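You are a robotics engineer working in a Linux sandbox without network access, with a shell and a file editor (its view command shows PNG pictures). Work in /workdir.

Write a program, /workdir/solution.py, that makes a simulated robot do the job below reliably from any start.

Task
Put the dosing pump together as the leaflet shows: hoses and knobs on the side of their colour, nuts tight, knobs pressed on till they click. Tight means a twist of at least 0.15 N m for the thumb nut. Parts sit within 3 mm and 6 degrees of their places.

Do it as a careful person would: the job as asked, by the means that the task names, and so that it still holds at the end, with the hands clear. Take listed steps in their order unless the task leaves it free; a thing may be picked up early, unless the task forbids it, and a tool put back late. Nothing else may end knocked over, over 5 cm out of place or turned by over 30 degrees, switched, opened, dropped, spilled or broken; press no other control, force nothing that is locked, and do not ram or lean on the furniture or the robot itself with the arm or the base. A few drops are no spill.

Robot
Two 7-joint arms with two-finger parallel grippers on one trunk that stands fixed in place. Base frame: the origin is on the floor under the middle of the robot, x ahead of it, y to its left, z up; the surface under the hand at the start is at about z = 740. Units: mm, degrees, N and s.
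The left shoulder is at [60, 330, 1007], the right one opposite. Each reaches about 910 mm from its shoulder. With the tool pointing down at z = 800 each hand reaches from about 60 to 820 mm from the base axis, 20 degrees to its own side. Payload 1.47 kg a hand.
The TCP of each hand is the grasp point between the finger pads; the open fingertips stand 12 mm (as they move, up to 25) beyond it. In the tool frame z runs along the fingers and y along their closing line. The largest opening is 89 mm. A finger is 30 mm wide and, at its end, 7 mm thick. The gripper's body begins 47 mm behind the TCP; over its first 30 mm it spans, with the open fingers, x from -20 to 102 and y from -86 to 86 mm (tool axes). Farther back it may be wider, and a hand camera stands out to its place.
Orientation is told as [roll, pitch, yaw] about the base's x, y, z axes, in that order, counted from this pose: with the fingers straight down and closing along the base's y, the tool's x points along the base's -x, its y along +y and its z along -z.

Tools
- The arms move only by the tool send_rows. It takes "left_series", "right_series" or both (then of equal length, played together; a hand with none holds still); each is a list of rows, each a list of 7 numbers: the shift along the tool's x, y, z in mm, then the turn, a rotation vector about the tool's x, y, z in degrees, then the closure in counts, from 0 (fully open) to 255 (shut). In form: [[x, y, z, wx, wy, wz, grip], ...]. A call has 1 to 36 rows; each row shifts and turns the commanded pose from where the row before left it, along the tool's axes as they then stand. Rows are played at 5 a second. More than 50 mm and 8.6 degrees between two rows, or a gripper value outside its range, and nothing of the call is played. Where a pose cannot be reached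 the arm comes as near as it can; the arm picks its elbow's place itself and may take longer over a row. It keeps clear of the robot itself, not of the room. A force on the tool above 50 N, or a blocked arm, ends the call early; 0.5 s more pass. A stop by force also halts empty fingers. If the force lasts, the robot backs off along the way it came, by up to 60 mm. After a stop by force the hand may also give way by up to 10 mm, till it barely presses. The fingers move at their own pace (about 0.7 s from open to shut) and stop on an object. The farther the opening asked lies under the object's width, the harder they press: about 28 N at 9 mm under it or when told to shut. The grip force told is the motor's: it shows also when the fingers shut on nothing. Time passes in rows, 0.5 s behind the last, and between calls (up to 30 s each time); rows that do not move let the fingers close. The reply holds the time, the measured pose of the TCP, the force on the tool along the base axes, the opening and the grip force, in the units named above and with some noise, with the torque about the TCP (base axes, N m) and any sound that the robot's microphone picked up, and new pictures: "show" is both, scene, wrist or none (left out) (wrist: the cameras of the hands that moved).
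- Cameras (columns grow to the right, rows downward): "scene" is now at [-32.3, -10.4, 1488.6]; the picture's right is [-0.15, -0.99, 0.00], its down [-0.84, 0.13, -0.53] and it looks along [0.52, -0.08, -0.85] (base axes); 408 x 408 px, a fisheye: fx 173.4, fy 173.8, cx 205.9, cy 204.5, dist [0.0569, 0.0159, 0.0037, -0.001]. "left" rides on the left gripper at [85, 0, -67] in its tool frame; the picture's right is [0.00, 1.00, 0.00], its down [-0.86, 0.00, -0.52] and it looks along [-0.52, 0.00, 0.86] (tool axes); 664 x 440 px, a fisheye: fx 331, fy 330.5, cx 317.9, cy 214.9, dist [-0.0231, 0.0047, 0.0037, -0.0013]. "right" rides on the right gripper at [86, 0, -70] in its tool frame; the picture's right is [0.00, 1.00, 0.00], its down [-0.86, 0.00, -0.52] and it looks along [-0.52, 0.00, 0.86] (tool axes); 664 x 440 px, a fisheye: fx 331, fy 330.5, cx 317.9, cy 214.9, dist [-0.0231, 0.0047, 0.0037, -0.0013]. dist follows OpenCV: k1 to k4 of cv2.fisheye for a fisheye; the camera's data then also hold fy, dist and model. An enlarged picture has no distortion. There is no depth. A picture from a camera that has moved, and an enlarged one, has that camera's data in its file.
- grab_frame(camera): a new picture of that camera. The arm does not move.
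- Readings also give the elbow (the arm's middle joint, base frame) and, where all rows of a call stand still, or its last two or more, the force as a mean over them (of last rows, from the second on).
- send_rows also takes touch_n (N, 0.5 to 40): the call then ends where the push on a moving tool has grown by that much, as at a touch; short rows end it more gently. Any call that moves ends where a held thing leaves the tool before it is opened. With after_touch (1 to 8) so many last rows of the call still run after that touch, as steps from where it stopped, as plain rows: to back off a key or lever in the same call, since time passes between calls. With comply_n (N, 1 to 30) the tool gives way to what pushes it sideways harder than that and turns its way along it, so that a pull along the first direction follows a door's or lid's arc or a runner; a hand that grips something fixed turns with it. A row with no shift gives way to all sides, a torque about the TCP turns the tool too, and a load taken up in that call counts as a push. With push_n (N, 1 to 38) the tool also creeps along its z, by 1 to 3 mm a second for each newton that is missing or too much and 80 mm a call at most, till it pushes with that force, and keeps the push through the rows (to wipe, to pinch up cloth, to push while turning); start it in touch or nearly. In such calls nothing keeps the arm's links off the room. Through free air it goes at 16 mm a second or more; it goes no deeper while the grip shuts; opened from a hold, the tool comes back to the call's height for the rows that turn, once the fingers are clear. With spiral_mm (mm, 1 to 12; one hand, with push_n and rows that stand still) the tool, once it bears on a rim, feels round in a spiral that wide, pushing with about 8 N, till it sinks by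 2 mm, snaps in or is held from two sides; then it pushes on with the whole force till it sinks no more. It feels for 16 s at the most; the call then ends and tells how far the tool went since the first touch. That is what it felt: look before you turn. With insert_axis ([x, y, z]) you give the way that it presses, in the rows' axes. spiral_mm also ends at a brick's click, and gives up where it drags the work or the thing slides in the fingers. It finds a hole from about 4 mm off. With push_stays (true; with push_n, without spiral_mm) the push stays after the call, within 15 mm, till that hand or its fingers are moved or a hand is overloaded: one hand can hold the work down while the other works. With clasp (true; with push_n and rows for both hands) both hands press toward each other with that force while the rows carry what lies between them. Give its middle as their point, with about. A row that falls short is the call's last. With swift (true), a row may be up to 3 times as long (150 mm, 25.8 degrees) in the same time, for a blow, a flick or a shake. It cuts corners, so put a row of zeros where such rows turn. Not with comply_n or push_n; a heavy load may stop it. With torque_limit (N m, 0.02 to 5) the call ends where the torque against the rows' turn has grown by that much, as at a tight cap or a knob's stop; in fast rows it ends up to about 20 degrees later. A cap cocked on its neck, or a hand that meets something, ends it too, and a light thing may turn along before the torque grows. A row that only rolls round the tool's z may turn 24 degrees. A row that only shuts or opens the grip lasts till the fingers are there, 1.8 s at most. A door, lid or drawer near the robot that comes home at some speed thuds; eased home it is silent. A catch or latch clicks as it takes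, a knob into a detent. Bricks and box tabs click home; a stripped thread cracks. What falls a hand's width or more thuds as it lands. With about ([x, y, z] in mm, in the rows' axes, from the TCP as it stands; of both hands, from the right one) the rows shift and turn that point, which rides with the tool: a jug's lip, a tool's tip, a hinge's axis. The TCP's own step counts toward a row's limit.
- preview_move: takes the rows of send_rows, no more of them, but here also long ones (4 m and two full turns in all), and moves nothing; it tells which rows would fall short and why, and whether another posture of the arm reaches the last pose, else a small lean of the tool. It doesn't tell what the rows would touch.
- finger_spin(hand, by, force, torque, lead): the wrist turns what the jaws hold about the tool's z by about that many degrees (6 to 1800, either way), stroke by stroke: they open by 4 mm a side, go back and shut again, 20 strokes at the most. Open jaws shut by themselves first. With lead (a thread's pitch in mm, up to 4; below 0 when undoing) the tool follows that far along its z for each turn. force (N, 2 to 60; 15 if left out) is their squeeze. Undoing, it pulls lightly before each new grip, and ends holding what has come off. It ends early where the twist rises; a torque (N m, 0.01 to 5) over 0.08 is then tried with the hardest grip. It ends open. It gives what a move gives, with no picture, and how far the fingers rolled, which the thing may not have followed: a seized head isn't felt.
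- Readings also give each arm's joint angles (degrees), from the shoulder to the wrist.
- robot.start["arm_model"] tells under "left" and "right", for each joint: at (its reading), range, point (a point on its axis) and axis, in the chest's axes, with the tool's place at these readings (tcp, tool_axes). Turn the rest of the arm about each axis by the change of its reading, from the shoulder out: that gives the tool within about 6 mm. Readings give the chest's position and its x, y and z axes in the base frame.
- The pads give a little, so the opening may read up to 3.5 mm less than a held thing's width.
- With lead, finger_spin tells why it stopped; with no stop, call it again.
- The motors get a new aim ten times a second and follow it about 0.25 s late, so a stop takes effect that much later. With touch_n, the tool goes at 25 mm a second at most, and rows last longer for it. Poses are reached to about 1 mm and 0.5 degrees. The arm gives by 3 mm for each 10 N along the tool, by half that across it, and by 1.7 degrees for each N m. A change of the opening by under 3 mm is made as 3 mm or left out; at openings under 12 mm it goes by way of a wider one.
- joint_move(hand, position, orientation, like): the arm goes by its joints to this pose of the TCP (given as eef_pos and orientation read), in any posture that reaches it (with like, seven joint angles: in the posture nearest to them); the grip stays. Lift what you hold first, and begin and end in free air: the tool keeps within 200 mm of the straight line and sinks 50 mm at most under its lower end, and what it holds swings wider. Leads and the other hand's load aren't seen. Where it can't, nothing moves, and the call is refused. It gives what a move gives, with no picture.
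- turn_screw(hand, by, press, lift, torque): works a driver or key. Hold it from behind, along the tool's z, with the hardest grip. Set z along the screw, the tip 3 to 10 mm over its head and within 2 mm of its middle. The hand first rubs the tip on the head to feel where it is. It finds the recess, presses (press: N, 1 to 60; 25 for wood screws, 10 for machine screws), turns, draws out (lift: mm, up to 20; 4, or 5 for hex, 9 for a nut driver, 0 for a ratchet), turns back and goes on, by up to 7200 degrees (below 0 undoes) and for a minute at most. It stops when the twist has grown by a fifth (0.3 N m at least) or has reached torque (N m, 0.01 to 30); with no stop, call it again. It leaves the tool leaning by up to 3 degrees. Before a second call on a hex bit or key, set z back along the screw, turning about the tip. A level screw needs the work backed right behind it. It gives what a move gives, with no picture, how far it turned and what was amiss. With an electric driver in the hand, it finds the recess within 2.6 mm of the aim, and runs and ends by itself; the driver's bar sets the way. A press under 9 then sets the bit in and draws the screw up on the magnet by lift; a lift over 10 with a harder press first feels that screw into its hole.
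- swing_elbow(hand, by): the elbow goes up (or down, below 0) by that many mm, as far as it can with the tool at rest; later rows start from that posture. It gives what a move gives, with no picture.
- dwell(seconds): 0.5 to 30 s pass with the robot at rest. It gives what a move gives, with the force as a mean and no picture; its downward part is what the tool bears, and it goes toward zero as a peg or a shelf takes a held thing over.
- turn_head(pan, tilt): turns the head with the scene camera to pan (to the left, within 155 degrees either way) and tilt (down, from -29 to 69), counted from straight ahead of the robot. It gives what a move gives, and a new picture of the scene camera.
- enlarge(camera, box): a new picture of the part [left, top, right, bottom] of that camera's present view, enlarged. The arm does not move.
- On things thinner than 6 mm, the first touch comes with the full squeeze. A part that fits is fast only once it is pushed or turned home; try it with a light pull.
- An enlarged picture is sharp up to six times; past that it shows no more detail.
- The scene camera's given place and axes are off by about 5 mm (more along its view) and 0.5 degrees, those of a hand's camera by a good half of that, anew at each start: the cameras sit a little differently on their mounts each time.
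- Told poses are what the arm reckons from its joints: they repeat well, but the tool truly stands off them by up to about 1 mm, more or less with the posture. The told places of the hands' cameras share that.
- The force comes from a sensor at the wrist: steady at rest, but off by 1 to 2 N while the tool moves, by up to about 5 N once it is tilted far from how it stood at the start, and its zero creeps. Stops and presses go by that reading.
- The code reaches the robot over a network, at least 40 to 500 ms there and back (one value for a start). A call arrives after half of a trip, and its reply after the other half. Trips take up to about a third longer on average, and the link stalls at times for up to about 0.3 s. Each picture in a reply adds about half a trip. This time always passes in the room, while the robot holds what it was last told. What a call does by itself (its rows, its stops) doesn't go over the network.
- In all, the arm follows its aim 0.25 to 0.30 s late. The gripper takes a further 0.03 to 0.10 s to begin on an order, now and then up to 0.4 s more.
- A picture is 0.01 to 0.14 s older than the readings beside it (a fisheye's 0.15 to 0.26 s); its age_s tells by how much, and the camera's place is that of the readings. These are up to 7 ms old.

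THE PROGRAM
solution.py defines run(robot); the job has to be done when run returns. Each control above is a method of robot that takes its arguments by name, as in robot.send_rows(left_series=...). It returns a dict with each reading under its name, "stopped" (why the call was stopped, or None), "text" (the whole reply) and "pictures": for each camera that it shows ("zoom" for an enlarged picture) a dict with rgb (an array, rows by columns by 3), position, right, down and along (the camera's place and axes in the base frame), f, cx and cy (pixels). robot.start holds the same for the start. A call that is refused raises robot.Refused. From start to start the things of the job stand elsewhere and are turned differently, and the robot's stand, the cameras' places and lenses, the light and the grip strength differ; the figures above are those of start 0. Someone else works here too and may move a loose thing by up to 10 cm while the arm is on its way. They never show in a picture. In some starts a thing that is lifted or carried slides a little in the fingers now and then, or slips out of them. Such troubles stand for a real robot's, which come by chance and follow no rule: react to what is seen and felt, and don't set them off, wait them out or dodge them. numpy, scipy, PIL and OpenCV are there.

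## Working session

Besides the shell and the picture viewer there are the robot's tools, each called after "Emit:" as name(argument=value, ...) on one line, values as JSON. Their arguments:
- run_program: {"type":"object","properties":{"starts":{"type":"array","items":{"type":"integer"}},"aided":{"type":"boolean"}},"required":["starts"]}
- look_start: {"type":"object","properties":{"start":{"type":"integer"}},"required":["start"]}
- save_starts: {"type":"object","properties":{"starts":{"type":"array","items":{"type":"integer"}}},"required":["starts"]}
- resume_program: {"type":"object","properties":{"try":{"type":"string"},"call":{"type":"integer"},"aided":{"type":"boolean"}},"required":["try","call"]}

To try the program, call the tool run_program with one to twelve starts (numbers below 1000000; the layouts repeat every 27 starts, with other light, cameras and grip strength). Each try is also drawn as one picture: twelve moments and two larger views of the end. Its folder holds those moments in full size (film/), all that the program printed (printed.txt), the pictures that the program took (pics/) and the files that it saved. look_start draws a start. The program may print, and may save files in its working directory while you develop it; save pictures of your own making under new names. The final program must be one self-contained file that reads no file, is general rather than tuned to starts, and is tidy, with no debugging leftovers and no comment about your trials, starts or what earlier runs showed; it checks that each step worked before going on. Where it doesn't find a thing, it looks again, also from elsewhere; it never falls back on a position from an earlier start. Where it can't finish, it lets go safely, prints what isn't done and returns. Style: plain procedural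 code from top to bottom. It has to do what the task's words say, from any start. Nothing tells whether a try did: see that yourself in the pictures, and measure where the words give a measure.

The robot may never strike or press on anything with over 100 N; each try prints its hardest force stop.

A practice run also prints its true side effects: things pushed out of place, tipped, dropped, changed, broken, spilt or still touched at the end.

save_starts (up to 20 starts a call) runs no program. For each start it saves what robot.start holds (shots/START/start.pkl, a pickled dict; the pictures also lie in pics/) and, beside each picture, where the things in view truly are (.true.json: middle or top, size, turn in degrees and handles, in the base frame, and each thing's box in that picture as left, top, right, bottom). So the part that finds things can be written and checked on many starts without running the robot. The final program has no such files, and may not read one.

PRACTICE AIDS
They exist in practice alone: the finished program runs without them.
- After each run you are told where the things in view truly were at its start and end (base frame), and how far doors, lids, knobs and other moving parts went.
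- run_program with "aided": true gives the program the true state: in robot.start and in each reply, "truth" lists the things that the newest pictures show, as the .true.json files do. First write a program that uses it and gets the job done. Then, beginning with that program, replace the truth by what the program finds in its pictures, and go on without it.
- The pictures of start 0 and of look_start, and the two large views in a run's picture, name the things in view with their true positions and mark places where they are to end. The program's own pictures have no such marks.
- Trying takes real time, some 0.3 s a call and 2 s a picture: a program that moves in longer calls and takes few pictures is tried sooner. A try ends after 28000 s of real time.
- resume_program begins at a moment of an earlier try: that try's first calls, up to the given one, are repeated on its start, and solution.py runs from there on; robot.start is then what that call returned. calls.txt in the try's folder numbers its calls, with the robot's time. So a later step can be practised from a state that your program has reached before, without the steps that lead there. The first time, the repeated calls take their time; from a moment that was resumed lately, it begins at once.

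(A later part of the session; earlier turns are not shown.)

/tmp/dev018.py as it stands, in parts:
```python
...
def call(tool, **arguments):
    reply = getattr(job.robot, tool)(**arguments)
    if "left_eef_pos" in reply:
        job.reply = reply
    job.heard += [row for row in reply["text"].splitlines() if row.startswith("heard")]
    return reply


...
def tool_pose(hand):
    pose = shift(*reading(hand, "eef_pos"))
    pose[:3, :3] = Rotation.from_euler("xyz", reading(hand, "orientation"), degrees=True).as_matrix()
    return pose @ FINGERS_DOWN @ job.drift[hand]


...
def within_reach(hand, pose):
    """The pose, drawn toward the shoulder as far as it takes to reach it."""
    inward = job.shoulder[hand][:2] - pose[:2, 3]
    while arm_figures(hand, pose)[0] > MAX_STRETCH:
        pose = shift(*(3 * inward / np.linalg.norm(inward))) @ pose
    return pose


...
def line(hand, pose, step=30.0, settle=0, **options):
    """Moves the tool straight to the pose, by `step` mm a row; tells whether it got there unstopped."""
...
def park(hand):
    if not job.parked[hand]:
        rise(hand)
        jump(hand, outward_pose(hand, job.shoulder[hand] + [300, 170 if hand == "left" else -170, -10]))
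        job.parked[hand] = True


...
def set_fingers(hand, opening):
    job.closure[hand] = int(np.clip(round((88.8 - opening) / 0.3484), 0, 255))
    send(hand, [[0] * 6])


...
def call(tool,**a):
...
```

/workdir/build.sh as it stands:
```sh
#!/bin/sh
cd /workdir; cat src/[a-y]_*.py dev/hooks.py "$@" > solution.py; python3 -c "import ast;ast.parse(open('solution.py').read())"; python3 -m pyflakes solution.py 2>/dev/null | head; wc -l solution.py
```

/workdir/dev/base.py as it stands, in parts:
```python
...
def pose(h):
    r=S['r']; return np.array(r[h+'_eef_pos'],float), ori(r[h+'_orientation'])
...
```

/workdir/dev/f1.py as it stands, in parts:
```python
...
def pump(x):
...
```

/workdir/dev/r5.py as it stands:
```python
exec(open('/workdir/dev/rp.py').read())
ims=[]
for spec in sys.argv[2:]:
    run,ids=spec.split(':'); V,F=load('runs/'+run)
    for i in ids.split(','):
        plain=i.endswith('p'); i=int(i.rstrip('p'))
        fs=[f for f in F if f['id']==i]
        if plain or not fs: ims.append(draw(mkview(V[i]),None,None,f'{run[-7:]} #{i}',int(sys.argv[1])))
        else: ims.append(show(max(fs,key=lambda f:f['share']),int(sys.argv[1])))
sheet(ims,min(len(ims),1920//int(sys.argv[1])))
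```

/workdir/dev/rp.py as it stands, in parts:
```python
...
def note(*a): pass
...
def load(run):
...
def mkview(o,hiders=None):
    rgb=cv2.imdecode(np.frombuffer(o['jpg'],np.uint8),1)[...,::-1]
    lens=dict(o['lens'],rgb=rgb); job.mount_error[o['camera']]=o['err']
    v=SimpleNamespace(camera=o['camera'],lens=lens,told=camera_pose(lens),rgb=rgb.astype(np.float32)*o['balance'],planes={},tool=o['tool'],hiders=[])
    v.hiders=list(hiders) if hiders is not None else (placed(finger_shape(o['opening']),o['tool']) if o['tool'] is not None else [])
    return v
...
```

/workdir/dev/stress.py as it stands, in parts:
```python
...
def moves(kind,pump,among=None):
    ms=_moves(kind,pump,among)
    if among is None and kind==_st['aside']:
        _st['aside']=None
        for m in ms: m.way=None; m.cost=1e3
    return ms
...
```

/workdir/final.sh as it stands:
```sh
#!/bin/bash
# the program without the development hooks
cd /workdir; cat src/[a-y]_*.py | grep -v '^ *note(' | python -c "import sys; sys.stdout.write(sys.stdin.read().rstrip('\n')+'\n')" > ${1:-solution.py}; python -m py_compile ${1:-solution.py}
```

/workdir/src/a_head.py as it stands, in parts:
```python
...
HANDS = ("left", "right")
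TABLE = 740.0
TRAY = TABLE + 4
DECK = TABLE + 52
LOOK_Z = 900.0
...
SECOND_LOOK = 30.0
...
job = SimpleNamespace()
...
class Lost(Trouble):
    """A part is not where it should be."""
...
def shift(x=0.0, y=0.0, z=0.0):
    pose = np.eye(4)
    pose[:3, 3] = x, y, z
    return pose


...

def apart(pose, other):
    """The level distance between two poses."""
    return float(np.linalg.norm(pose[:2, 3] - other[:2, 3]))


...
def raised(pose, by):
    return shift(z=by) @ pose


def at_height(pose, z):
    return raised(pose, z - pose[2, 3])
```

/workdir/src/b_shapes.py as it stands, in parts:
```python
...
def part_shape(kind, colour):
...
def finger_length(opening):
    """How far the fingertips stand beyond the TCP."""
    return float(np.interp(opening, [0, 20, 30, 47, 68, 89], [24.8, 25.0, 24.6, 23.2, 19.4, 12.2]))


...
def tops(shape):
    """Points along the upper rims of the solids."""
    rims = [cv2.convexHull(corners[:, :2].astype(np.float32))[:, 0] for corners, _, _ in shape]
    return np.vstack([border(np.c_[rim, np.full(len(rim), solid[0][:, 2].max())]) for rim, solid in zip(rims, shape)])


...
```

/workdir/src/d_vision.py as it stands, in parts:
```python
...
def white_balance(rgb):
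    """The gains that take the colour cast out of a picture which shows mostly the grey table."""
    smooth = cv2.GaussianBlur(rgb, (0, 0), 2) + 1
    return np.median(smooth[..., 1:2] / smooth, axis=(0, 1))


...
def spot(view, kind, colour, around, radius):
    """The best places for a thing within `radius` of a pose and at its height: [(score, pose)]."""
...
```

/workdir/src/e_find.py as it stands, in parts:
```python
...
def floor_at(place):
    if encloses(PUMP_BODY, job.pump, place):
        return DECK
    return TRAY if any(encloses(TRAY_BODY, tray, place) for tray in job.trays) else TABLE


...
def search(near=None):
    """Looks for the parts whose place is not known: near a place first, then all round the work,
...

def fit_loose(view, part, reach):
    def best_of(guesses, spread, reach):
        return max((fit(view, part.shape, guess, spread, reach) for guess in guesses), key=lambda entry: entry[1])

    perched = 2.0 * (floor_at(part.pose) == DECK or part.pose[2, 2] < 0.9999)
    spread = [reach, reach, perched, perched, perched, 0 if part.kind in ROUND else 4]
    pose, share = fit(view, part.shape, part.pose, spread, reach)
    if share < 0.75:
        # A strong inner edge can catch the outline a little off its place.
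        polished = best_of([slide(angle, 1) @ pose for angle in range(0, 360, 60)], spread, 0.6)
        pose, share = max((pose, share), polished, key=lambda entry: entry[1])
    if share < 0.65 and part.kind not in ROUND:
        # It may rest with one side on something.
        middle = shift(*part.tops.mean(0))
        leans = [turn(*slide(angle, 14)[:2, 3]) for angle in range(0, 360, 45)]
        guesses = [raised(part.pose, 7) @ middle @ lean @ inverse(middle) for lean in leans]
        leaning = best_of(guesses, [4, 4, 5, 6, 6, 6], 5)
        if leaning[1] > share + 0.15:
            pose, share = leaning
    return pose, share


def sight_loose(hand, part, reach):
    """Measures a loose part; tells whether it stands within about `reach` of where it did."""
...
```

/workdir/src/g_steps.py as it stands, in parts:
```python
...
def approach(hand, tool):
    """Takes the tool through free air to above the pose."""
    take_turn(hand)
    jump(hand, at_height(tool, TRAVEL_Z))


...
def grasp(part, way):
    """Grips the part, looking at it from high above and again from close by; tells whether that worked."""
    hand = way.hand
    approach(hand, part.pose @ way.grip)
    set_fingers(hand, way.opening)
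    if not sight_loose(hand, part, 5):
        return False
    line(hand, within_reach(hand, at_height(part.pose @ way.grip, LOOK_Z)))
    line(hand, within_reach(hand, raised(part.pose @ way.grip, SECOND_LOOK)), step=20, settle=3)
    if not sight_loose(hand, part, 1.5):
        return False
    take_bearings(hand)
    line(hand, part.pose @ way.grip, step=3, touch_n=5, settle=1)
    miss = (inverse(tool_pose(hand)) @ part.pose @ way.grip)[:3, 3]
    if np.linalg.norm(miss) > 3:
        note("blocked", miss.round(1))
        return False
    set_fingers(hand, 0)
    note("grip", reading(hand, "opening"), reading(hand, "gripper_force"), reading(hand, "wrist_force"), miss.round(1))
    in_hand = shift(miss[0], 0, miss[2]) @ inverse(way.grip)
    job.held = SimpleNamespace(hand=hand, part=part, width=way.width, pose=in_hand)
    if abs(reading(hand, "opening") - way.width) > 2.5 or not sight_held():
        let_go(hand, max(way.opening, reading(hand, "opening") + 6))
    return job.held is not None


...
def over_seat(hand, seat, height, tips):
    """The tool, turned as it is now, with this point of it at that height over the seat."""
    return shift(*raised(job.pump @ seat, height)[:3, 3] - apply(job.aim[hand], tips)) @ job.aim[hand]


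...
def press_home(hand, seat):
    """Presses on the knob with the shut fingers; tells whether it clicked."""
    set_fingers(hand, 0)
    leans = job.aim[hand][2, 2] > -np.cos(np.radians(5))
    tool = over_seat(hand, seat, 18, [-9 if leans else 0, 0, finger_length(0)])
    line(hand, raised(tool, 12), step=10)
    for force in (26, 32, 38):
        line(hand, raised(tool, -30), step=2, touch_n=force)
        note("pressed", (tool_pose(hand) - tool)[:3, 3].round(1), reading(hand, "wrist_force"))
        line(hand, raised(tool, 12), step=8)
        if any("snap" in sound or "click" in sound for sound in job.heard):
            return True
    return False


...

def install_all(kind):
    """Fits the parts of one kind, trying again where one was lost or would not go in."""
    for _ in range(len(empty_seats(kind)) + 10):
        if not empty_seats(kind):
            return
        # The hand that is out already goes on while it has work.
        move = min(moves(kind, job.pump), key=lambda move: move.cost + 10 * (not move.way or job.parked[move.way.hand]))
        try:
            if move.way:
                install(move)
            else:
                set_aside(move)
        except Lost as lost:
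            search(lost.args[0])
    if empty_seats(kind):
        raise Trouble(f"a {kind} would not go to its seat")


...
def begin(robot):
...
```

```bash
cd /workdir; python - <<'EOF'
import re
def sub(path, old, new):
    s=open(path).read(); assert s.count(old)==1,(path,old,s.count(old)); open(path,'w').write(s.replace(old,new))
sub('src/e_find.py','''def fit_loose(view, part, reach):
    def best_of''','''def fit_loose(view, part, reach):
    """The pose of a loose part near where it was, and the share of its outline that is seen there."""
    def best_of''')
sub('src/e_find.py','''    perched = 2.0 * (floor_at(part.pose) == DECK or part.pose[2, 2] < 0.9999)
''','''    perched = 2.0 * (floor_at(part.pose) == DECK or slant(part.pose) > 1)
''')
sub('src/e_find.py','''        if leaning[1] > share + 0.15:
''','''        if leaning[1] > 0.78 and slant(leaning[0]) < 28:
''')
sub('src/a_head.py','''def apart(pose, other):''','''def slant(pose):
    """By how many degrees the pose's z axis is off the upright."""
    return np.degrees(np.arccos(min(abs(pose[2, 2]), 1)))


def apart(pose, other):''')
sub('src/g_steps.py','''    leans = job.aim[hand][2, 2] > -np.cos(np.radians(5))
    tool = over_seat(hand, seat, 18, [-9 if leans else 0, 0, finger_length(0)])
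''','''    tool = over_seat(hand, seat, 18, [-9 if slant(job.aim[hand]) > 5 else 0, 0, finger_length(0)])
''')
sub('src/g_steps.py','''    hand = way.hand
    approach(hand, part.pose @ way.grip)
    set_fingers(hand, way.opening)
    if not sight_loose(hand, part, 5):
        return False
    line(hand, within_reach(hand, at_height(part.pose @ way.grip, LOOK_Z)))
    line(hand, within_reach(hand, raised(part.pose @ way.grip, SECOND_LOOK)), step=20, settle=3)
''','''    hand, planned = way.hand, part.pose
    approach(hand, part.pose @ way.grip)
    set_fingers(hand, way.opening)
    if not sight_loose(hand, part, 5):
        return False
    if slant(part.pose) > slant(planned) + 6:
        # The grip has to be chosen anew for a part that leans.
        raise Lost(part.pose)
    near = part.pose @ shift(z=SECOND_LOOK) @ way.grip
    line(hand, within_reach(hand, at_height(near, LOOK_Z)))
    line(hand, within_reach(hand, near), step=20, settle=3)
''')
sub('src/g_steps.py','''def install_all(kind):''','''def next_move(kind):
    """The easiest move. A part that lies on the pump goes first, and the hand that is out goes on while it has work."""
    def effort(move):
        changes_hands = move.way is None or job.parked[move.way.hand]
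        return move.cost + 10 * changes_hands - 50 * (floor_at(move.part.pose) == DECK)

    return min(moves(kind, job.pump), key=effort)


def install_all(kind):''')
sub('src/g_steps.py','''        # The hand that is out already goes on while it has work.
        move = min(moves(kind, job.pump), key=lambda move: move.cost + 10 * (not move.way or job.parked[move.way.hand]))
''','''        move = next_move(kind)
''')
EOF
for r in 028_start0 028_start3 028_start9; do echo == $r; grep -n "FORCED\|TRUTH\|FAILED\|== install" runs/$r/log.txt | cut -c1-170 | awk '!/== install/ || ++n<4' | head -30; done; head -5 runs/028_start0/calls.txt
```

```text
== 028_start0
19:[74|43] == install rotor blue right [ 516. -151.  744.] 180 [0. 0. 0.] 32 0.48
25:[104|57] FORCED DROP rotor 1 5 [ 521. -120.  935.]
27:[112|61] TRUTH rotor 61 [([522.0, -121.0, 756.0], -95.0, 0)]
29:[114|64] == install rotor yellow left [ 522. -120.  744.] 0 [0. 0. 0.] 32 0.44
40:[157|89] == install rotor blue left [527. 258. 744.] 0 [0. 0. 0.] 32 0.98
46:[184|104] FORCED DROP rotor 7 8 [545.  34. 935.]
48:[188|107] TRUTH rotor 107 [([541.0, 33.0, 812.0], -84.0, 22)]
53:[208|118] TRUTH rotor 118 [([541.0, 33.0, 812.0], -84.0, 22)]
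58:[258|150] TRUTH rotor 150 [([541.0, 33.0, 812.0], -84.0, 22)]
63:[346|207] TRUTH rotor 207 [([541.0, 33.0, 812.0], -84.0, 22)]
64:[454|276] FAILED rotor not found: rotor
70:[480|290] FORCED DROP hose 5 6 [639. 118. 935.]
72:[485|293] TRUTH hose 293 [([663.0, 119.0, 807.0], -76.0, 7)]
91:[558|337] FORCED DROP hose 2 7 [ 584. -107.  935.]
93:[566|341] TRUTH hose 341 [([654.0, 61.0, 803.0], -157.0, 0), ([634.0, -60.0, 762.0], 43.0, 137)]
95:[613|369] FAILED hose no hand can bring a hose to its seat
101:[640|383] FORCED DROP cover 1 11 [631. 367. 935.]
103:[644|386] TRUTH cover 386 [([587.0, 377.0, 778.0], -160.0, 90)]
111:[772|454] FORCED DROP cover 1 10 [ 632. -250.  935.]
113:[778|458] TRUTH cover 458 [([587.0, 377.0, 778.0], -160.0, 90), ([567.0, -239.0, 765.0], -71.0, 0)]
129:[851|503] TRUTH cover 503 [([587.0, 377.0, 778.0], -160.0, 90)]
134:[980|566] TRUTH cover 566 [([587.0, 377.0, 778.0], -160.0, 90)]
136:[1093|623] FAILED cover no hand can bring a cover to its seat
== 028_start3
19:[70|43] == install rotor blue right [518. 174. 744.] 0 [  0.   0. 180.] 32 0.74
24:[97|57] FORCED DROP rotor 4 5 [567.  50. 935.]
26:[104|61] TRUTH rotor 61 [([574.0, 48.0, 810.0], 105.0, 108)]
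28:[150|93] == install rotor blue right [ 516. -249.  744.] 0 [  0.   0. 180.] 32 1.05
34:[170|107] FORCED DROP rotor 3 8 [ 539. -149.  935.]
36:[176|111] TRUTH rotor 111 [([522.0, -173.0, 752.0], -113.0, 0)]
38:[204|132] == install rotor blue right [ 524. -172.  740.] 0 [-16.   0. 179.] 32 9.12
43:[218|143] TRUTH rotor 143 [([522.0, -173.0, 752.0], -113.0, 0)]
48:[236|159] TRUTH rotor 159 [([574.0, 48.0, 810.0], 105.0, 108)]
53:[294|198] TRUTH rotor 198 [([574.0, 48.0, 810.0], 105.0, 108)]
54:[397|272] FAILED rotor not found: rotor
61:[415|285] FORCED DROP hose 4 5 [ 606. -264.  909.]
63:[420|288] TRUTH hose 288 [([635.0, 193.0, 755.0], -88.0, 0), ([658.0, -264.0, 759.0], -92.0, 7)]
68:[432|297] TRUTH hose 297 [([635.0, 193.0, 755.0], -88.0, 0), ([658.0, -264.0, 759.0], -92.0, 7)]
73:[442|306] TRUTH hose 306 [([635.0, 193.0, 755.0], -88.0, 0), ([658.0, -264.0, 759.0], -92.0, 7)]
78:[486|338] TRUTH hose 338 [([635.0, 193.0, 755.0], -88.0, 0), ([658.0, -264.0, 759.0], -92.0, 7)]
83:[568|393] TRUTH hose 393 [([635.0, 193.0, 755.0], -88.0, 0), ([658.0, -264.0, 759.0], -92.0, 7)]
84:[676|461] FAILED hose not found: hose
91:[698|474] FORCED DROP hose 3 5 [607. 191. 884.]
93:[702|477] TRUTH hose 477 [([644.0, 196.0, 755.0], -93.0, 0), ([658.0, -264.0, 759.0], -92.0, 7)]
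111:[760|519] FORCED DROP cover 1 4 [627. 308. 857.]
113:[764|522] TRUTH cover 522 [([638.0, 312.0, 765.0], -90.0, 0)]
133:[841|566] FORCED DROP cover 2 4 [ 630. -379.  883.]
135:[844|569] TRUTH cover 569 [([633.0, -380.0, 765.0], -86.0, 0)]
369:[1764|1000] FAILED cover a cover would not go to its seat
== 028_start9
19:[74|43] == install rotor blue right [ 616. -299.  744.] 180 [  0.   0. 180.] 32 1.23
25:[104|57] FORCED DROP rotor 2 6 [ 636. -236.  935.]
27:[108|60] TRUTH rotor 60 [([599.0, -302.0, 758.0], -57.0, 121)]
29:[158|94] == install rotor blue right [ 588. -301.  744.] 180 [-31.   0. 177.] 32 8.76
32:[171|100] TRUTH rotor 100 [([599.0, -302.0, 758.0], -57.0, 121)]
34:[216|132] == install rotor blue right [ 601. -301.  744.] 0 [  0.   0. 180.] 32 0.36
37:[224|138] TRUTH rotor 138 [([599.0, -302.0, 758.0], -57.0, 121)]
42:[313|199] TRUTH rotor 199 [([599.0, -302.0, 758.0], -57.0, 121)]
43:[414|267] FAILED rotor not found: rotor
49:[438|281] FORCED DROP rotor 2 5 [603.  61. 935.]
51:[444|285] TRUTH rotor 285 [([638.0, 91.0, 756.0], 52.0, 0), ([599.0, -302.0, 758.0], -57.0, 121)]
70:[516|329] FORCED DROP hose 1 7 [684. 108. 935.]
72:[524|333] TRUTH hose 333 [([692.0, 66.0, 763.0], -25.0, 18)]
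80:[550|350] FORCED DROP hose 2 6 [ 687. -256.  935.]
82:[555|353] TRUTH hose 353 [([692.0, 66.0, 763.0], -25.0, 18), ([734.0, -307.0, 755.0], -93.0, 0)]
98:[611|389] TRUTH hose 389 [([692.0, 66.0, 763.0], -25.0, 18), ([669.0, -117.0, 803.0], -41.0, 0)]
103:[642|406] TRUTH hose 406 [([692.0, 66.0, 763.0], -25.0, 18), ([669.0, -117.0, 803.0], -41.0, 0)]
108:[713|445] TRUTH hose 445 [([692.0, 66.0, 763.0], -25.0, 18), ([669.0, -117.0, 803.0], -41.0, 0)]
113:[820|504] TRUTH hose 504 [([692.0, 66.0, 763.0], -25.0, 18), ([669.0, -117.0, 803.0], -41.0, 0)]
118:[947|570] TRUTH hose 570 [([692.0, 66.0, 763.0], -25.0, 18), ([669.0, -117.0, 803.0], -41.0, 0)]
119:[1082|644] FAILED hose not found: hose
124:[1097|654] TRUTH cover 654 [([686.0, 270.0, 765.0], -88.0, 0)]
131:[1120|670] FORCED DROP cover 1 4 [681. 270. 857.]
133:[1123|673] TRUTH cover 673 [([674.0, 275.0, 765.0], -86.0, 0)]
152:[1189|717] FORCED DROP cover 5 10 [ 704. -269.  935.]
154:[1192|720] TRUTH cover 720 [([686.0, -256.0, 770.0], -105.0, 12)]
159:[1204|729] TRUTH cover 729 [([686.0, -256.0, 770.0], -105.0, 12)]
164:[1216|738] TRUTH cover 738 [([686.0, -256.0, 770.0], -105.0, 12)]
169:[1230|747] TRUTH cover 747 [([686.0, -256.0, 770.0], -105.0, 12)]
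174:[1243|756] TRUTH cover 756 [([686.0, -256.0, 770.0], -105.0, 12)]
1 3.7 s joint_move
2 7.7 s joint_move
3 9.2 s turn_head
4 9.6 s enlarge
5 13.2 s joint_move
```

```bash
cd /workdir; ls dev; grep -l "resume\|STATE" dev/* | head; sed -n 104,110p runs/028_start0/calls.txt; sed -n 284,289p runs/028_start3/calls.txt; sed -n 329,334p runs/028_start9/calls.txt; sed -n 716,721p runs/028_start9/calls.txt; sed -n 48,64p runs/028_start0/log.txt | cut -c1-200;  sed -n 25,54p runs/028_start3/log.txt | cut -c1-200
```

```text
aid.py
base.py
c1.py
cache.py
cv1.py
cv2t.py
cv3.py
cvtable.py
drops.py
e1.py
e10.py
e2.py
e3.py
e4.py
e5.py
e6.py
e7.py
e8.py
e9.py
f1.py
f2.py
f3.py
fit0.py
hooks.py
icp.py
ins.py
lay.py
lean.py
lib.py
lie.py
mont.py
ortho.py
plan1.py
plan2.py
prof.py
prof2.py
prof3.py
prof4.py
prof5.py
r1.py
r10.py
r11.py
r2.py
r3.py
r4.py
r5.py
r6.py
r7.py
r8.py
r9.py
rp.py
show.py
sl.py
st.py
stress.py
t1.py
tops.py
unused.py
x1.pkl
x2.pkl
y1.py
y2.py
y3.py
y4.py
104 183.8 s dwell
105 185.8 s joint_move
106 187.5 s send_rows
107 187.8 s enlarge
108 189.0 s joint_move
109 190.1 s send_rows
110 190.4 s enlarge
284 413.7 s send_rows
285 415.3 s dwell
286 417.9 s joint_move
287 419.6 s send_rows
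288 419.7 s enlarge
289 420.6 s joint_move
329 516.1 s dwell
330 519.2 s joint_move
331 522.0 s joint_move
332 523.8 s send_rows
333 524.1 s enlarge
334 525.2 s joint_move
716 1187.3 s send_rows
717 1189.1 s dwell
718 1190.9 s joint_move
719 1192.5 s send_rows
720 1192.7 s enlarge
721 1193.9 s joint_move
[188|107] TRUTH rotor 107 [([541.0, 33.0, 812.0], -84.0, 22)]
[190|110] found rotor None [540.  34. 792.] 90 [0.85]
[190|110] == install rotor blue right [540.  34. 792.] 180 [0. 0. 0.] 32 0.29
[200|114] loose rotor 5 [ 5.5   0.93 -2.29] 6.3 0.28
[200|114] LOST rotor [540.  34. 792.] could not be taken where it was last seen
[208|118] TRUTH rotor 118 [([541.0, 33.0, 812.0], -84.0, 22)]
[247|144] found rotor None [540.  33. 792.] 90 [0.73]
[247|144] == install rotor blue left [540.  33. 792.] 0 [0. 0. 0.] 32 0.66
[253|147] loose rotor 5 [ 0.25 -0.26  1.69] 10.8 0.29
[253|147] LOST rotor [540.  33. 792.] could not be taken where it was last seen
[258|150] TRUTH rotor 150 [([541.0, 33.0, 812.0], -84.0, 22)]
[328|199] found rotor None [540.  34. 792.] 90 [0.62]
[328|199] == install rotor blue right [540.  34. 792.] 180 [0. 0. 0.] 32 6.29
[338|203] loose rotor 5 [ 5.87  0.43 -2.1 ] 5.7 0.32
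[338|203] LOST rotor [540.  34. 792.] could not be taken where it was last seen
[346|207] TRUTH rotor 207 [([541.0, 33.0, 812.0], -84.0, 22)]
[454|276] FAILED rotor not found: rotor
[97|57] LOST rotor [579.  19. 935.] slipped out of the fingers
[104|61] TRUTH rotor 61 [([574.0, 48.0, 810.0], 105.0, 108)]
[150|93] found rotor None [575.  44. 792.] 100 [0.81]
[150|93] == install rotor blue right [ 516. -249.  744.] 0 [  0.   0. 180.] 32 1.05
[154|96] loose rotor 5 [-0.27  0.77  0.  ] -0.1 0.95
[157|99] loose rotor 1.5 [0.03 0.16 0.  ] -0.2 0.95
[162|101] grip 18.0 27.9 [0.3 0.2 0.1] [ 0.1 -0.1  0.2]
[162|102] held rotor [ 0.  -0.1 -0.4] [ 0.3 -0. ] 0.94
[167|105]    > send_rows ['heard: thud']
[170|107] FORCED DROP rotor 3 8 [ 539. -149.  935.]
[170|107] LOST rotor [580.  19. 934.] slipped out of the fingers
[176|111] TRUTH rotor 111 [([522.0, -173.0, 752.0], -113.0, 0)]
[204|132] found rotor None [ 524. -172.  740.] 70 [0.99]
[204|132] == install rotor blue right [ 524. -172.  740.] 0 [-16.   0. 179.] 32 9.12
[208|135] loose rotor 5 [0.11 1.12 0.  ] -3.5 0.71
[212|138] loose rotor 1.5 [-0.11 -0.02  0.  ] -0.0 0.57
[213|139] blocked [-6.5 -0.6 39.3]
[213|139] LOST rotor [ 523. -172.  740.] could not be taken where it was last seen
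[218|143] TRUTH rotor 143 [([522.0, -173.0, 752.0], -113.0, 0)]
[226|152] found rotor None [ 524. -174.  740.] 70 [0.85]
[226|152] == install rotor yellow left [575.  44. 792.] 0 [0. 0. 0.] 32 0.63
[232|156] loose rotor 5 [-0.45  0.36  4.  ] 4.6 0.29
[232|156] LOST rotor [575.  44. 792.] could not be taken where it was last seen
[236|159] TRUTH rotor 159 [([574.0, 48.0, 810.0], 105.0, 108)]
[282|191] found rotor None [575.  44. 792.] 100 [0.71]
[282|191] == install rotor yellow right [575.  44. 792.] 0 [  0.   0. 180.] 32 0.69
[286|194] loose rotor 5 [-1.11 -0.83 -1.79] 1.6 0.23
[286|194] LOST rotor [575.  44. 792.] could not be taken where it was last seen
[294|198] TRUTH rotor 198 [([574.0, 48.0, 810.0], 105.0, 108)]
[397|272] FAILED rotor not found: rotor
```

```bash
cd /workdir; sed -n 36,43p runs/028_start3/log.txt | cut -c1-400; sed -n 130,143p runs/028_start3/calls.txt; ls runs/028_start3 | head; python dev/r5.py 600 028_start3:111,135,138; grep -n "pump\|tray" runs/028_start3/log.txt | head -5
```

```text
[176|111] TRUTH rotor 111 [([522.0, -173.0, 752.0], -113.0, 0)]
[204|132] found rotor None [ 524. -172.  740.] 70 [0.99]
[204|132] == install rotor blue right [ 524. -172.  740.] 0 [-16.   0. 179.] 32 9.12
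[208|135] loose rotor 5 [0.11 1.12 0.  ] -3.5 0.71
[212|138] loose rotor 1.5 [-0.11 -0.02  0.  ] -0.0 0.57
[213|139] blocked [-6.5 -0.6 39.3]
[213|139] LOST rotor [ 523. -172.  740.] could not be taken where it was last seen
[218|143] TRUTH rotor 143 [([522.0, -173.0, 752.0], -113.0, 0)]
130 203.0 s joint_move
131 204.1 s send_rows
132 204.2 s enlarge
133 207.1 s joint_move
134 208.3 s send_rows
135 208.5 s enlarge
136 209.7 s send_rows
137 211.9 s send_rows
138 212.1 s enlarge
139 213.3 s send_rows
140 215.0 s send_rows
141 216.7 s joint_move
142 218.0 s send_rows
143 218.1 s enlarge
calls.txt
film
film.png
log.txt
pics
printed.txt
solution.py
views.pkl
1:[14|7] spot pump 0.79 0.93 [599.6 -46.7 795.2]
3:[46|27] spot pump 0.75 0.87 [593.7 -40.8 793.1]
101:[728|495] pump [-1.13  0.45  0.28] [-0.14 -0.2   0.04] 0.9
104:[740|504] pump [ 0.38 -0.13  0.01] [-0.09 -0.13 -0.  ] 0.9
121:[788|540] pump [-0.3  -0.31 -0.18] [-0.14 -0.18 -0.02] 0.83
```

View /workdir/v.png

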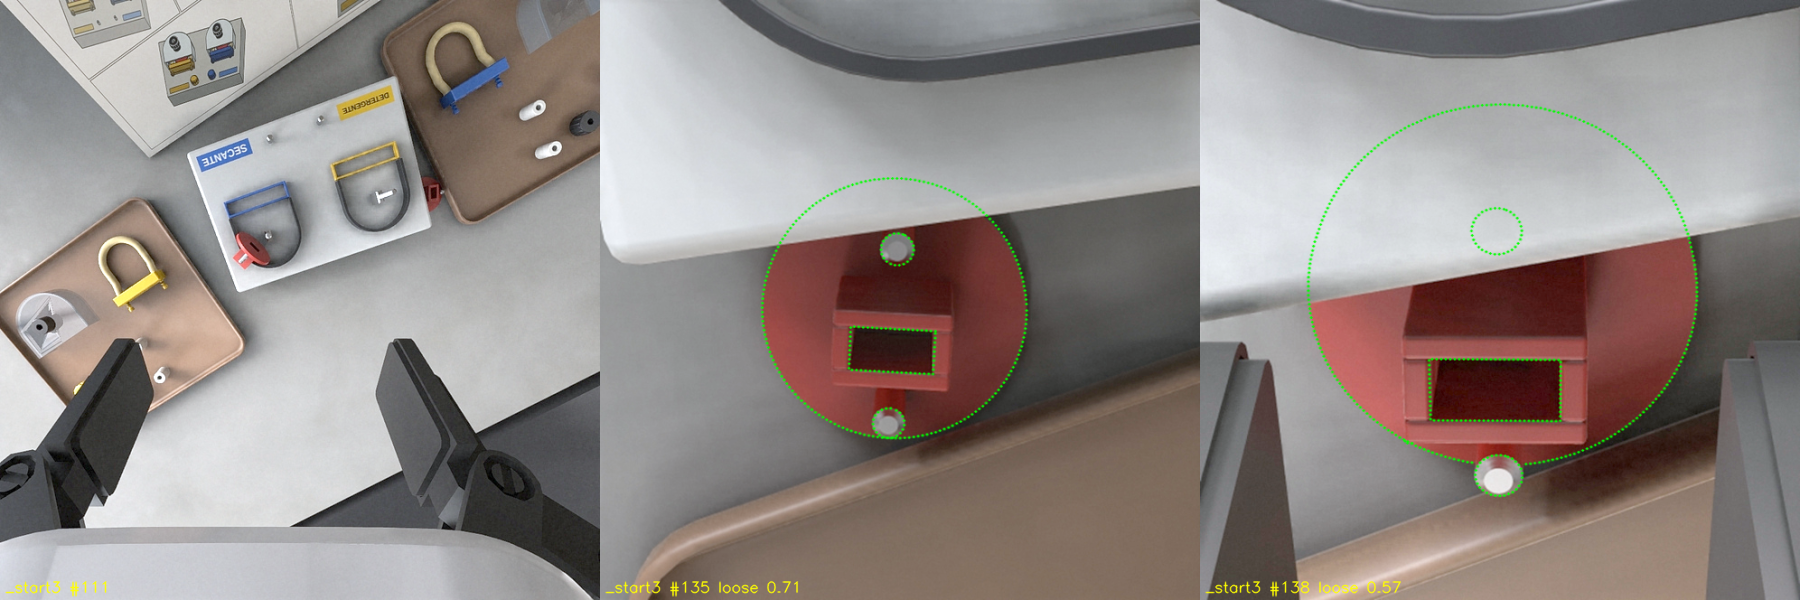

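```bash
cd /workdir; cat > dev/mkres.py <<'EOF'
"""usage: mkres.py RUN VIEWID KIND -> dev/res.py, a hook that restores the job as it was at that view"""
exec(open('/workdir/dev/rp.py').read())
import re,base64
run='/workdir/runs/'+sys.argv[1]; vid=int(sys.argv[2]); kind=sys.argv[3]
V,F=load(run); o=V[vid]
st=pickle.load(open('/workdir/shots/%s/start.pkl'%run.split('start')[-1],'rb'))
err={c:[V[i] for i in V if V[i]['camera']==c and i<=vid][-1]['err'] for c in HANDS}
bal={c:[V[i] for i in V if V[i]['camera']==c][0]['balance'] for c in HANDS}
trays=[]
first=min(i for i in V if V[i].get('loose'))
for cam in HANDS:
    w=[V[i] for i in V if V[i]['camera']==cam and i<first][-1]; v=mkview(w); v.rgb*=white_balance(v.rgb)
    trays.append(spot(v,'tray',None,shift(w['pump'][0,3]+25,w['pump'][1,3]+(290 if cam=='left' else -290),TRAY),170)[0][1])
pics={c:dict({k:x for k,x in p.items() if k!='rgb'},shape=p['rgb'].shape) for c,p in st['pictures'].items()}
start={k:x for k,x in st.items() if k not in('pictures','truth')}
S=dict(start=start,pics=pics,err=err,bal=bal,trays=trays,pump=o['pump'],loose=o['loose'],fitted=o['fitted'],kind=kind,near=o['tool']@shift(z=0),cam=o['camera'],vid=vid)
open('/workdir/dev/res.py','w').write('''
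import base64
_S=pickle.loads(base64.b64decode(%r))
def run(robot):
    now=robot.start; start=dict(_S['start'],pictures={c:dict(p,rgb=np.zeros(p['shape'],np.uint8)) for c,p in _S['pics'].items()})
    begin(SimpleNamespace(start=start)); job.robot=robot
    call('dwell',seconds=0.5); job.aim={h:tool_pose(h) for h in HANDS}
    job.mount_error.update(_S['err']); job.balance.update(_S['bal']); job.trays=_S['trays']; job.pump=_S['pump']
    def mk(k,c,pose,seat):
        shape=part_shape(k,c); return SimpleNamespace(kind=k,colour=c,shape=shape,tops=tops(shape),pose=pose,home=pose,seat=seat)
    job.loose=[mk(k,c,p,None) for k,c,p in _S['loose']]; job.fitted=[mk(k,c,job.pump@s,s) for k,c,s in _S['fitted']]
    for p in job.loose:
        if p.pose is None: p.home=shift(400,0,TABLE)
    try:
        search(shift(*_S['near'][:2,3],935))
        install_all(_S['kind'])
    except Trouble as t: note('FAILED',t); print('FAILED',t)
    for hand in HANDS: park(hand)
'''%base64.b64encode(pickle.dumps(S)).decode())
print([(k,c,None if p is None else p[:3,3].round()) for k,c,p in o['loose'] if k==kind],[(k,c) for k,c,_ in o['fitted']],[t[:3,3].round() for t in trays])
EOF
ls shots | tr '\n' ' '; python dev/mkres.py 028_start0 107 rotor; ./build.sh dev/res.py
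```

```text
0 1 10 11 12 13 14 15 16 17 18 19 2 20 21 22 23 24 25 26 27 28 29 3 4 5 6 7 8 9 [('rotor', None, None)] [('rotor', None)] [array([584., 334., 744.]), array([ 581., -221.,  744.])]
1392 solution.py
```

Emit:
resume_program(try="028_start0", call=107, aided=true)

```text
start 0: the program ran to its end; ended at 250 s after 39 calls; force stops 0; side effects: none; picture: runs/029_start0/film.png
truly, at the start (base frame, mm): dosing pump middle [592.0, 54.0, 792.0], turned -157.0 degrees; pump rotor middle [527.0, 258.0, 756.0], turned -84.0 degrees; pump roller middle [500.0, 321.0, 753.0], turned -84.0 degrees; pump roller middle [550.0, 326.0, 753.0], turned -84.0 degrees; yellow pump hose middle [642.0, 285.0, 755.0], turned -84.0 degrees; pump cover middle [633.0, 399.0, 765.0], turned -84.0 degrees; pump rotor middle [515.0, -150.0, 756.0], turned -90.0 degrees; pump roller middle [495.0, -215.0, 753.0], turned -90.0 degrees; pump roller middle [545.0, -215.0, 753.0], turned -90.0 degrees; blue pump hose middle [632.0, -165.0, 755.0], turned -90.0 degrees; pump cover middle [635.0, -280.0, 765.0], turned -90.0 degrees; thumb nut middle [500.0, 371.0, 750.0], turned -84.0 degrees; yellow speed knob middle [530.0, 424.0, 753.0], turned -84.0 degrees; thumb nut middle [500.0, -265.0, 750.0], turned -90.0 degrees; blue speed knob middle [535.0, -315.0, 753.0], turned -90.0 degrees; brown rinse aid tray middle [580.0, -225.0, 746.0], turned -90.0 degrees
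truly, at the end (base frame, mm): dosing pump middle [592.0, 54.0, 792.0], turned -157.0 degrees; pump rotor middle [548.0, 3.0, 804.0], turned -157.0 degrees; pump roller middle [500.0, 321.0, 753.0], turned -84.0 degrees; pump roller middle [550.0, 326.0, 753.0], turned -84.0 degrees; yellow pump hose middle [642.0, 285.0, 755.0], turned -84.0 degrees; pump cover middle [633.0, 399.0, 765.0], turned -84.0 degrees; pump rotor middle [659.0, 50.0, 804.0], turned 23.0 degrees; pump roller middle [495.0, -215.0, 753.0], turned -90.0 degrees; pump roller middle [545.0, -215.0, 753.0], turned -90.0 degrees; blue pump hose middle [632.0, -165.0, 755.0], turned -90.0 degrees; pump cover middle [635.0, -280.0, 765.0], turned -90.0 degrees; thumb nut middle [500.0, 371.0, 750.0], turned -84.0 degrees; yellow speed knob middle [530.0, 424.0, 753.0], turned -84.0 degrees; thumb nut middle [500.0, -265.0, 750.0], turned -90.0 degrees; blue speed knob middle [535.0, -315.0, 753.0], turned -90.0 degrees; spray rose middle [540.0, -555.0, 754.0], turned -90.0 degrees
```

```bash
cd /workdir; cut -c1-200 runs/029_start0/log.txt; python dev/mkres.py 028_start9 333 hose; ./build.sh dev/res.py
```

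```text
[197|8] found rotor None [539.  32. 792.] 90 [0.92]
[197|8] == install rotor blue right [539.  32. 792.] 180 [0. 0. 0.] 32 0.29
[206|12] loose rotor 5 [4.57 2.97 7.28] [  7.  -20.7   7.1] 0.93
[206|12] == install rotor blue right [542.  28. 799.] 0 [0. 0. 0.] 32 0.31
[209|15] loose rotor 5 [0.37 0.2  0.68] [ 0.3 -0.4  0.2] 0.91
[213|18] loose rotor 1.5 [-0.44  0.13  1.35] [ 0.  -0.  -0.2] 0.81
[218|20] grip 17.9 27.5 [0.3 0.  1.1] [ 0.1  0.  -0.2]
[218|21] held rotor [ 0.  -0.3 -0.2] [ 0.6 -0. ] 0.69
[226|26] held rotor [0.2 0.3 0.1] [-0.1 -0. ] 0.82
[226|27] pump [-0.1  -0.72 -0.  ] [ 0.23 -0.03 -0.09] 0.78
[230|29] lined [-0.36  0.77 56.31]
[237|30] down [-0.2   0.51  0.01] [-0.1  0.5  0.4]
[244|36] pump [ 0.05 -0.2  -0.19] [0.17 0.01 0.02] 0.76
[244|37] seated rotor 0 [ 0.1  0.8 -0.1] 0.5 0.81
[('hose', 'yellow', None), ('hose', 'blue', array([ 708., -313.,  744.]))] [('rotor', None)] [array([678., 196., 744.]), array([ 679., -373.,  744.])]
1392 solution.py
```

Emit:
resume_program(try="028_start9", call=333, aided=true)

```text
start 9: the program ran to its end; ended at 635 s after 69 calls; force stops 0; side effects: none; picture: runs/030_start9/film.png
truly, at the start (base frame, mm): dosing pump middle [612.0, -92.0, 792.0], turned -41.0 degrees; pump rotor middle [615.0, 120.0, 756.0], turned -90.0 degrees; pump roller middle [595.0, 185.0, 753.0], turned -90.0 degrees; pump roller middle [645.0, 185.0, 753.0], turned -90.0 degrees; yellow pump hose middle [732.0, 135.0, 755.0], turned -90.0 degrees; pump cover middle [735.0, 250.0, 765.0], turned -90.0 degrees; pump rotor middle [615.0, -300.0, 756.0], turned -90.0 degrees; pump roller middle [595.0, -365.0, 753.0], turned -90.0 degrees; pump roller middle [645.0, -365.0, 753.0], turned -90.0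 degrees; blue pump hose middle [732.0, -315.0, 755.0], turned -90.0 degrees; pump cover middle [735.0, -430.0, 765.0], turned -90.0 degrees; thumb nut middle [600.0, 235.0, 750.0], turned -90.0 degrees; yellow speed knob middle [635.0, 285.0, 753.0], turned -90.0 degrees; thumb nut middle [600.0, -415.0, 750.0], turned -90.0 degrees; blue speed knob middle [635.0, -465.0, 753.0], turned -90.0 degrees; brown rinse aid tray middle [680.0, -375.0, 746.0], turned -90.0 degrees
truly, at the end (base frame, mm): dosing pump middle [612.0, -92.0, 792.0], turned -41.0 degrees; pump rotor middle [586.0, -30.0, 804.0], turned -40.0 degrees; pump roller middle [595.0, 185.0, 753.0], turned -90.0 degrees; pump roller middle [645.0, 185.0, 753.0], turned -90.0 degrees; yellow pump hose middle [578.0, -39.0, 803.0], turned -41.0 degrees; pump cover middle [735.0, 250.0, 765.0], turned -90.0 degrees; pump rotor middle [599.0, -302.0, 758.0], turned -57.0 degrees; pump roller middle [595.0, -365.0, 753.0], turned -90.0 degrees; pump roller middle [645.0, -365.0, 753.0], turned -90.0 degrees; blue pump hose middle [669.0, -117.0, 803.0], turned -40.0 degrees; pump cover middle [735.0, -430.0, 765.0], turned -90.0 degrees; thumb nut middle [600.0, 235.0, 750.0], turned -90.0 degrees; yellow speed knob middle [635.0, 285.0, 753.0], turned -90.0 degrees; thumb nut middle [600.0, -415.0, 750.0], turned -90.0 degrees; blue speed knob middle [635.0, -465.0, 753.0], turned -90.0 degrees; spray rose middle [640.0, -705.0, 754.0], turned -90.0 degrees
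```

```bash
cd /workdir; cut -c1-200 runs/030_start9/log.txt | head -16; python dev/mkres.py 028_start9 720 cover; ./build.sh dev/res.py
```

```text
[539|11] found hose yellow [679.  38. 740.] -30 [0.85]
[539|11] == install hose blue right [ 708. -313.  744.] 0 [  0.   0. 180.] 26 1.18
[545|14] loose hose 5 [ 1.95 -1.94  0.  ] [0.  0.  0.1] 0.98
[549|17] loose hose 1.5 [ 0.36 -0.13  0.  ] [ 0.  0. -0.] 0.96
[554|19] grip 12.0 27.8 [-0.1  0.2 -0.1] [ 0.2 -0.6 -0.5]
[554|20] held hose [ 0.2  0.4 -0.5] [0. 0.] 0.96
[562|25] held hose [-0.1  0.1 -0. ] [-0.1  0. ] 0.77
[562|26] pump [ 1.49 -0.11  0.1 ] [-0.05  0.02  0.06] 0.9
[566|28] lined [ 0.49 -0.61 24.14]
[570|29] down [ 0.1   0.15 -0.47] [-0.2  0.   0.2]
[576|35] pump [-0.13  0.04  0.04] [-0.01  0.05 -0.03] 0.95
[576|36] seated hose 0 [0.5 0.3 0.3] 0.2 0.93
[576|36] == install hose yellow left [679.  38. 740.] 0 [  0.   0. 180.] 26 4.3
[587|41] loose hose 5 [-2.78  8.35  3.89] [17.7  4.6  3.9] 0.91
[587|41] == install hose yellow right [680.  47. 744.] 0 [ -0.  -0. -90.] 79 3.2
[596|45] loose hose 5 [ 1.48 -0.45  0.1 ] [-0.4 -0.   0.1] 0.96
[('cover', None, None)] [('rotor', None), ('hose', 'blue'), ('cover', None)] [array([678., 196., 744.]), array([ 679., -373.,  744.])]
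1392 solution.py
```

Emit:
resume_program(try="028_start9", call=720, aided=true)

```text
start 9: the program ran to its end; ended at 1242 s after 35 calls; force stops 0; side effects: none; picture: runs/031_start9/film.png
truly, at the start (base frame, mm): dosing pump middle [612.0, -92.0, 792.0], turned -41.0 degrees; pump rotor middle [615.0, 120.0, 756.0], turned -90.0 degrees; pump roller middle [595.0, 185.0, 753.0], turned -90.0 degrees; pump roller middle [645.0, 185.0, 753.0], turned -90.0 degrees; yellow pump hose middle [732.0, 135.0, 755.0], turned -90.0 degrees; pump cover middle [735.0, 250.0, 765.0], turned -90.0 degrees; pump rotor middle [615.0, -300.0, 756.0], turned -90.0 degrees; pump roller middle [595.0, -365.0, 753.0], turned -90.0 degrees; pump roller middle [645.0, -365.0, 753.0], turned -90.0 degrees; blue pump hose middle [732.0, -315.0, 755.0], turned -90.0 degrees; pump cover middle [735.0, -430.0, 765.0], turned -90.0 degrees; thumb nut middle [600.0, 235.0, 750.0], turned -90.0 degrees; yellow speed knob middle [635.0, 285.0, 753.0], turned -90.0 degrees; thumb nut middle [600.0, -415.0, 750.0], turned -90.0 degrees; blue speed knob middle [635.0, -465.0, 753.0], turned -90.0 degrees; brown rinse aid tray middle [680.0, -375.0, 746.0], turned -90.0 degrees
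truly, at the end (base frame, mm): dosing pump middle [612.0, -92.0, 792.0], turned -41.0 degrees; pump rotor middle [586.0, -30.0, 804.0], turned -40.0 degrees; pump roller middle [595.0, 185.0, 753.0], turned -90.0 degrees; pump roller middle [645.0, 185.0, 753.0], turned -90.0 degrees; yellow pump hose middle [692.0, 66.0, 763.0], turned -25.0 degrees; pump cover middle [589.0, -26.0, 813.0], turned -42.0 degrees; pump rotor middle [599.0, -302.0, 758.0], turned -57.0 degrees; pump roller middle [595.0, -365.0, 753.0], turned -90.0 degrees; pump roller middle [645.0, -365.0, 753.0], turned -90.0 degrees; blue pump hose middle [669.0, -117.0, 803.0], turned -41.0 degrees; pump cover middle [681.0, -104.0, 813.0], turned -41.0 degrees; thumb nut middle [600.0, 235.0, 750.0], turned -90.0 degrees; yellow speed knob middle [635.0, 285.0, 753.0], turned -90.0 degrees; thumb nut middle [600.0, -415.0, 750.0], turned -90.0 degrees; blue speed knob middle [635.0, -465.0, 753.0], turned -90.0 degrees; brown rinse aid tray middle [680.0, -375.0, 746.0], turned -90.0 degrees
```

```bash
cd /workdir; cut -c1-200 runs/031_start9/log.txt | head -30
```

```text
[1198|5] found cover None [ 681. -259.  744.] -110 [1.17]
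[1198|5] == install cover blue right [ 681. -259.  744.] 0 [  -0.   -0. -100.] 34 0.17
[1203|8] loose cover 5 [-2.62  3.14  4.28] [12.3 -2.5  5. ] 0.87
[1203|8] == install cover blue right [ 685. -258.  748.] 0 [  -0.   -0. -100.] 34 0.17
[1206|11] loose cover 5 [0.16 0.25 0.04] [ 0.  0. -0.] 0.9
[1210|14] loose cover 1.5 [ 0.14  0.23 -0.22] [ 0.  -0.1  0.1] 0.92
[1215|16] grip 19.6 28.0 [ 0.   0.  -0.4] [-0.3 -0.2  0.1]
[1215|17] held cover [ 0.1  0.4 -0.1] [-0.1  0.1] 0.83
[1223|22] held cover [-0. -0. -0.] [0.1 0.2] 0.86
[1223|23] pump [ 1.22 -0.3  -0.09] [-0.03  0.02  0.02] 0.85
[1226|25] lined [ 0.54 -0.71 27.95]
[1231|26] down [ 0.87 -0.02  0.25] [-0.1  0.2  0.2]
[1237|32] pump [-0.11  0.31  0.24] [ 0.01 -0.    0.02] 0.82
[1237|33] seated cover 0 [ 0.7 -0.1 -0.7] 0.0 0.9
```

```bash
cd /workdir; mkdir -p old5; cp src/* old5/; ./final.sh; python dev/unused.py solution.py; awk 'length>120{print FILENAME": "FNR}' solution.py; wc -l solution.py; grep -n "note(\|truth\|open(\|pickle\|#" solution.py | grep -v "# -----" | cut -c1-170; grep -n "^def " solution.py | wc -l; python - <<'EOF'
import re
L=open('/workdir/solution.py').read().split('\n')
for i,l in enumerate(L):
    if l.startswith('# -----') and not (L[i-1]=='' and L[i-2]==''): print('spacing before',i+1,l)
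    if l.startswith('# -----') and L[i-3]=='' : print('3 blank before',i+1,l)
EOF
```

```text
unused def run
spot unused {'score'}
1313 solution.py
106:# A shape is a list of convex solids: (corners, colour, layer). A solid hides the outline of
107:# those on its own or a lower layer; one without a colour only hides.
114:# The parts, in the leaflet's order. width: between the pads; tip: the fingertips' height on the part;
115:# entry: how far above its seat it comes near other things; rest: how far above its seat it rests
116:# before it is made fast; spins: turns that leave it the same; the others: how the hand may stand on it.
126:# Large parts come first, so that their details are not taken for small parts.
471:        # The arm's reading of the tool strays with the posture from the place that its camera tells.
670:        # The seventh value lets blur and light make the thing look a little larger or smaller.
849:        # A strong inner edge can catch the outline a little off its place.
853:        # It may rest with one side on something.
908:        # A roller is held off centre on the side away from the rotor's hub, whichever way the hand faces.
1058:        # The grip has to be chosen anew for a part that leans.
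115
spacing before 682 # ---------------------------------------------------------------- finding and measuring
spacing before 898 # ---------------------------------------------------------------- choosing a grip
```

```bash
cd /workdir; printf '\n\n' >> src/d_vision.py; printf '\n\n' >> src/e_find.py; ./final.sh; python - <<'EOF'
L=open('/workdir/solution.py').read().split('\n')
for i,l in enumerate(L):
    if l.startswith('# -----') and not (L[i-1]=='' and L[i-2]=='' and L[i-3]!=''): print('spacing before',i+1,l)
EOF
python -c "
import ast;ast.parse(open('/workdir/solution.py').read());print('ok')"; md5sum solution.py; cp solution.py old5/final_032.py
```

```text
ok
c60e8942d3da0835d7ebe43b2792f7cd  solution.py
```

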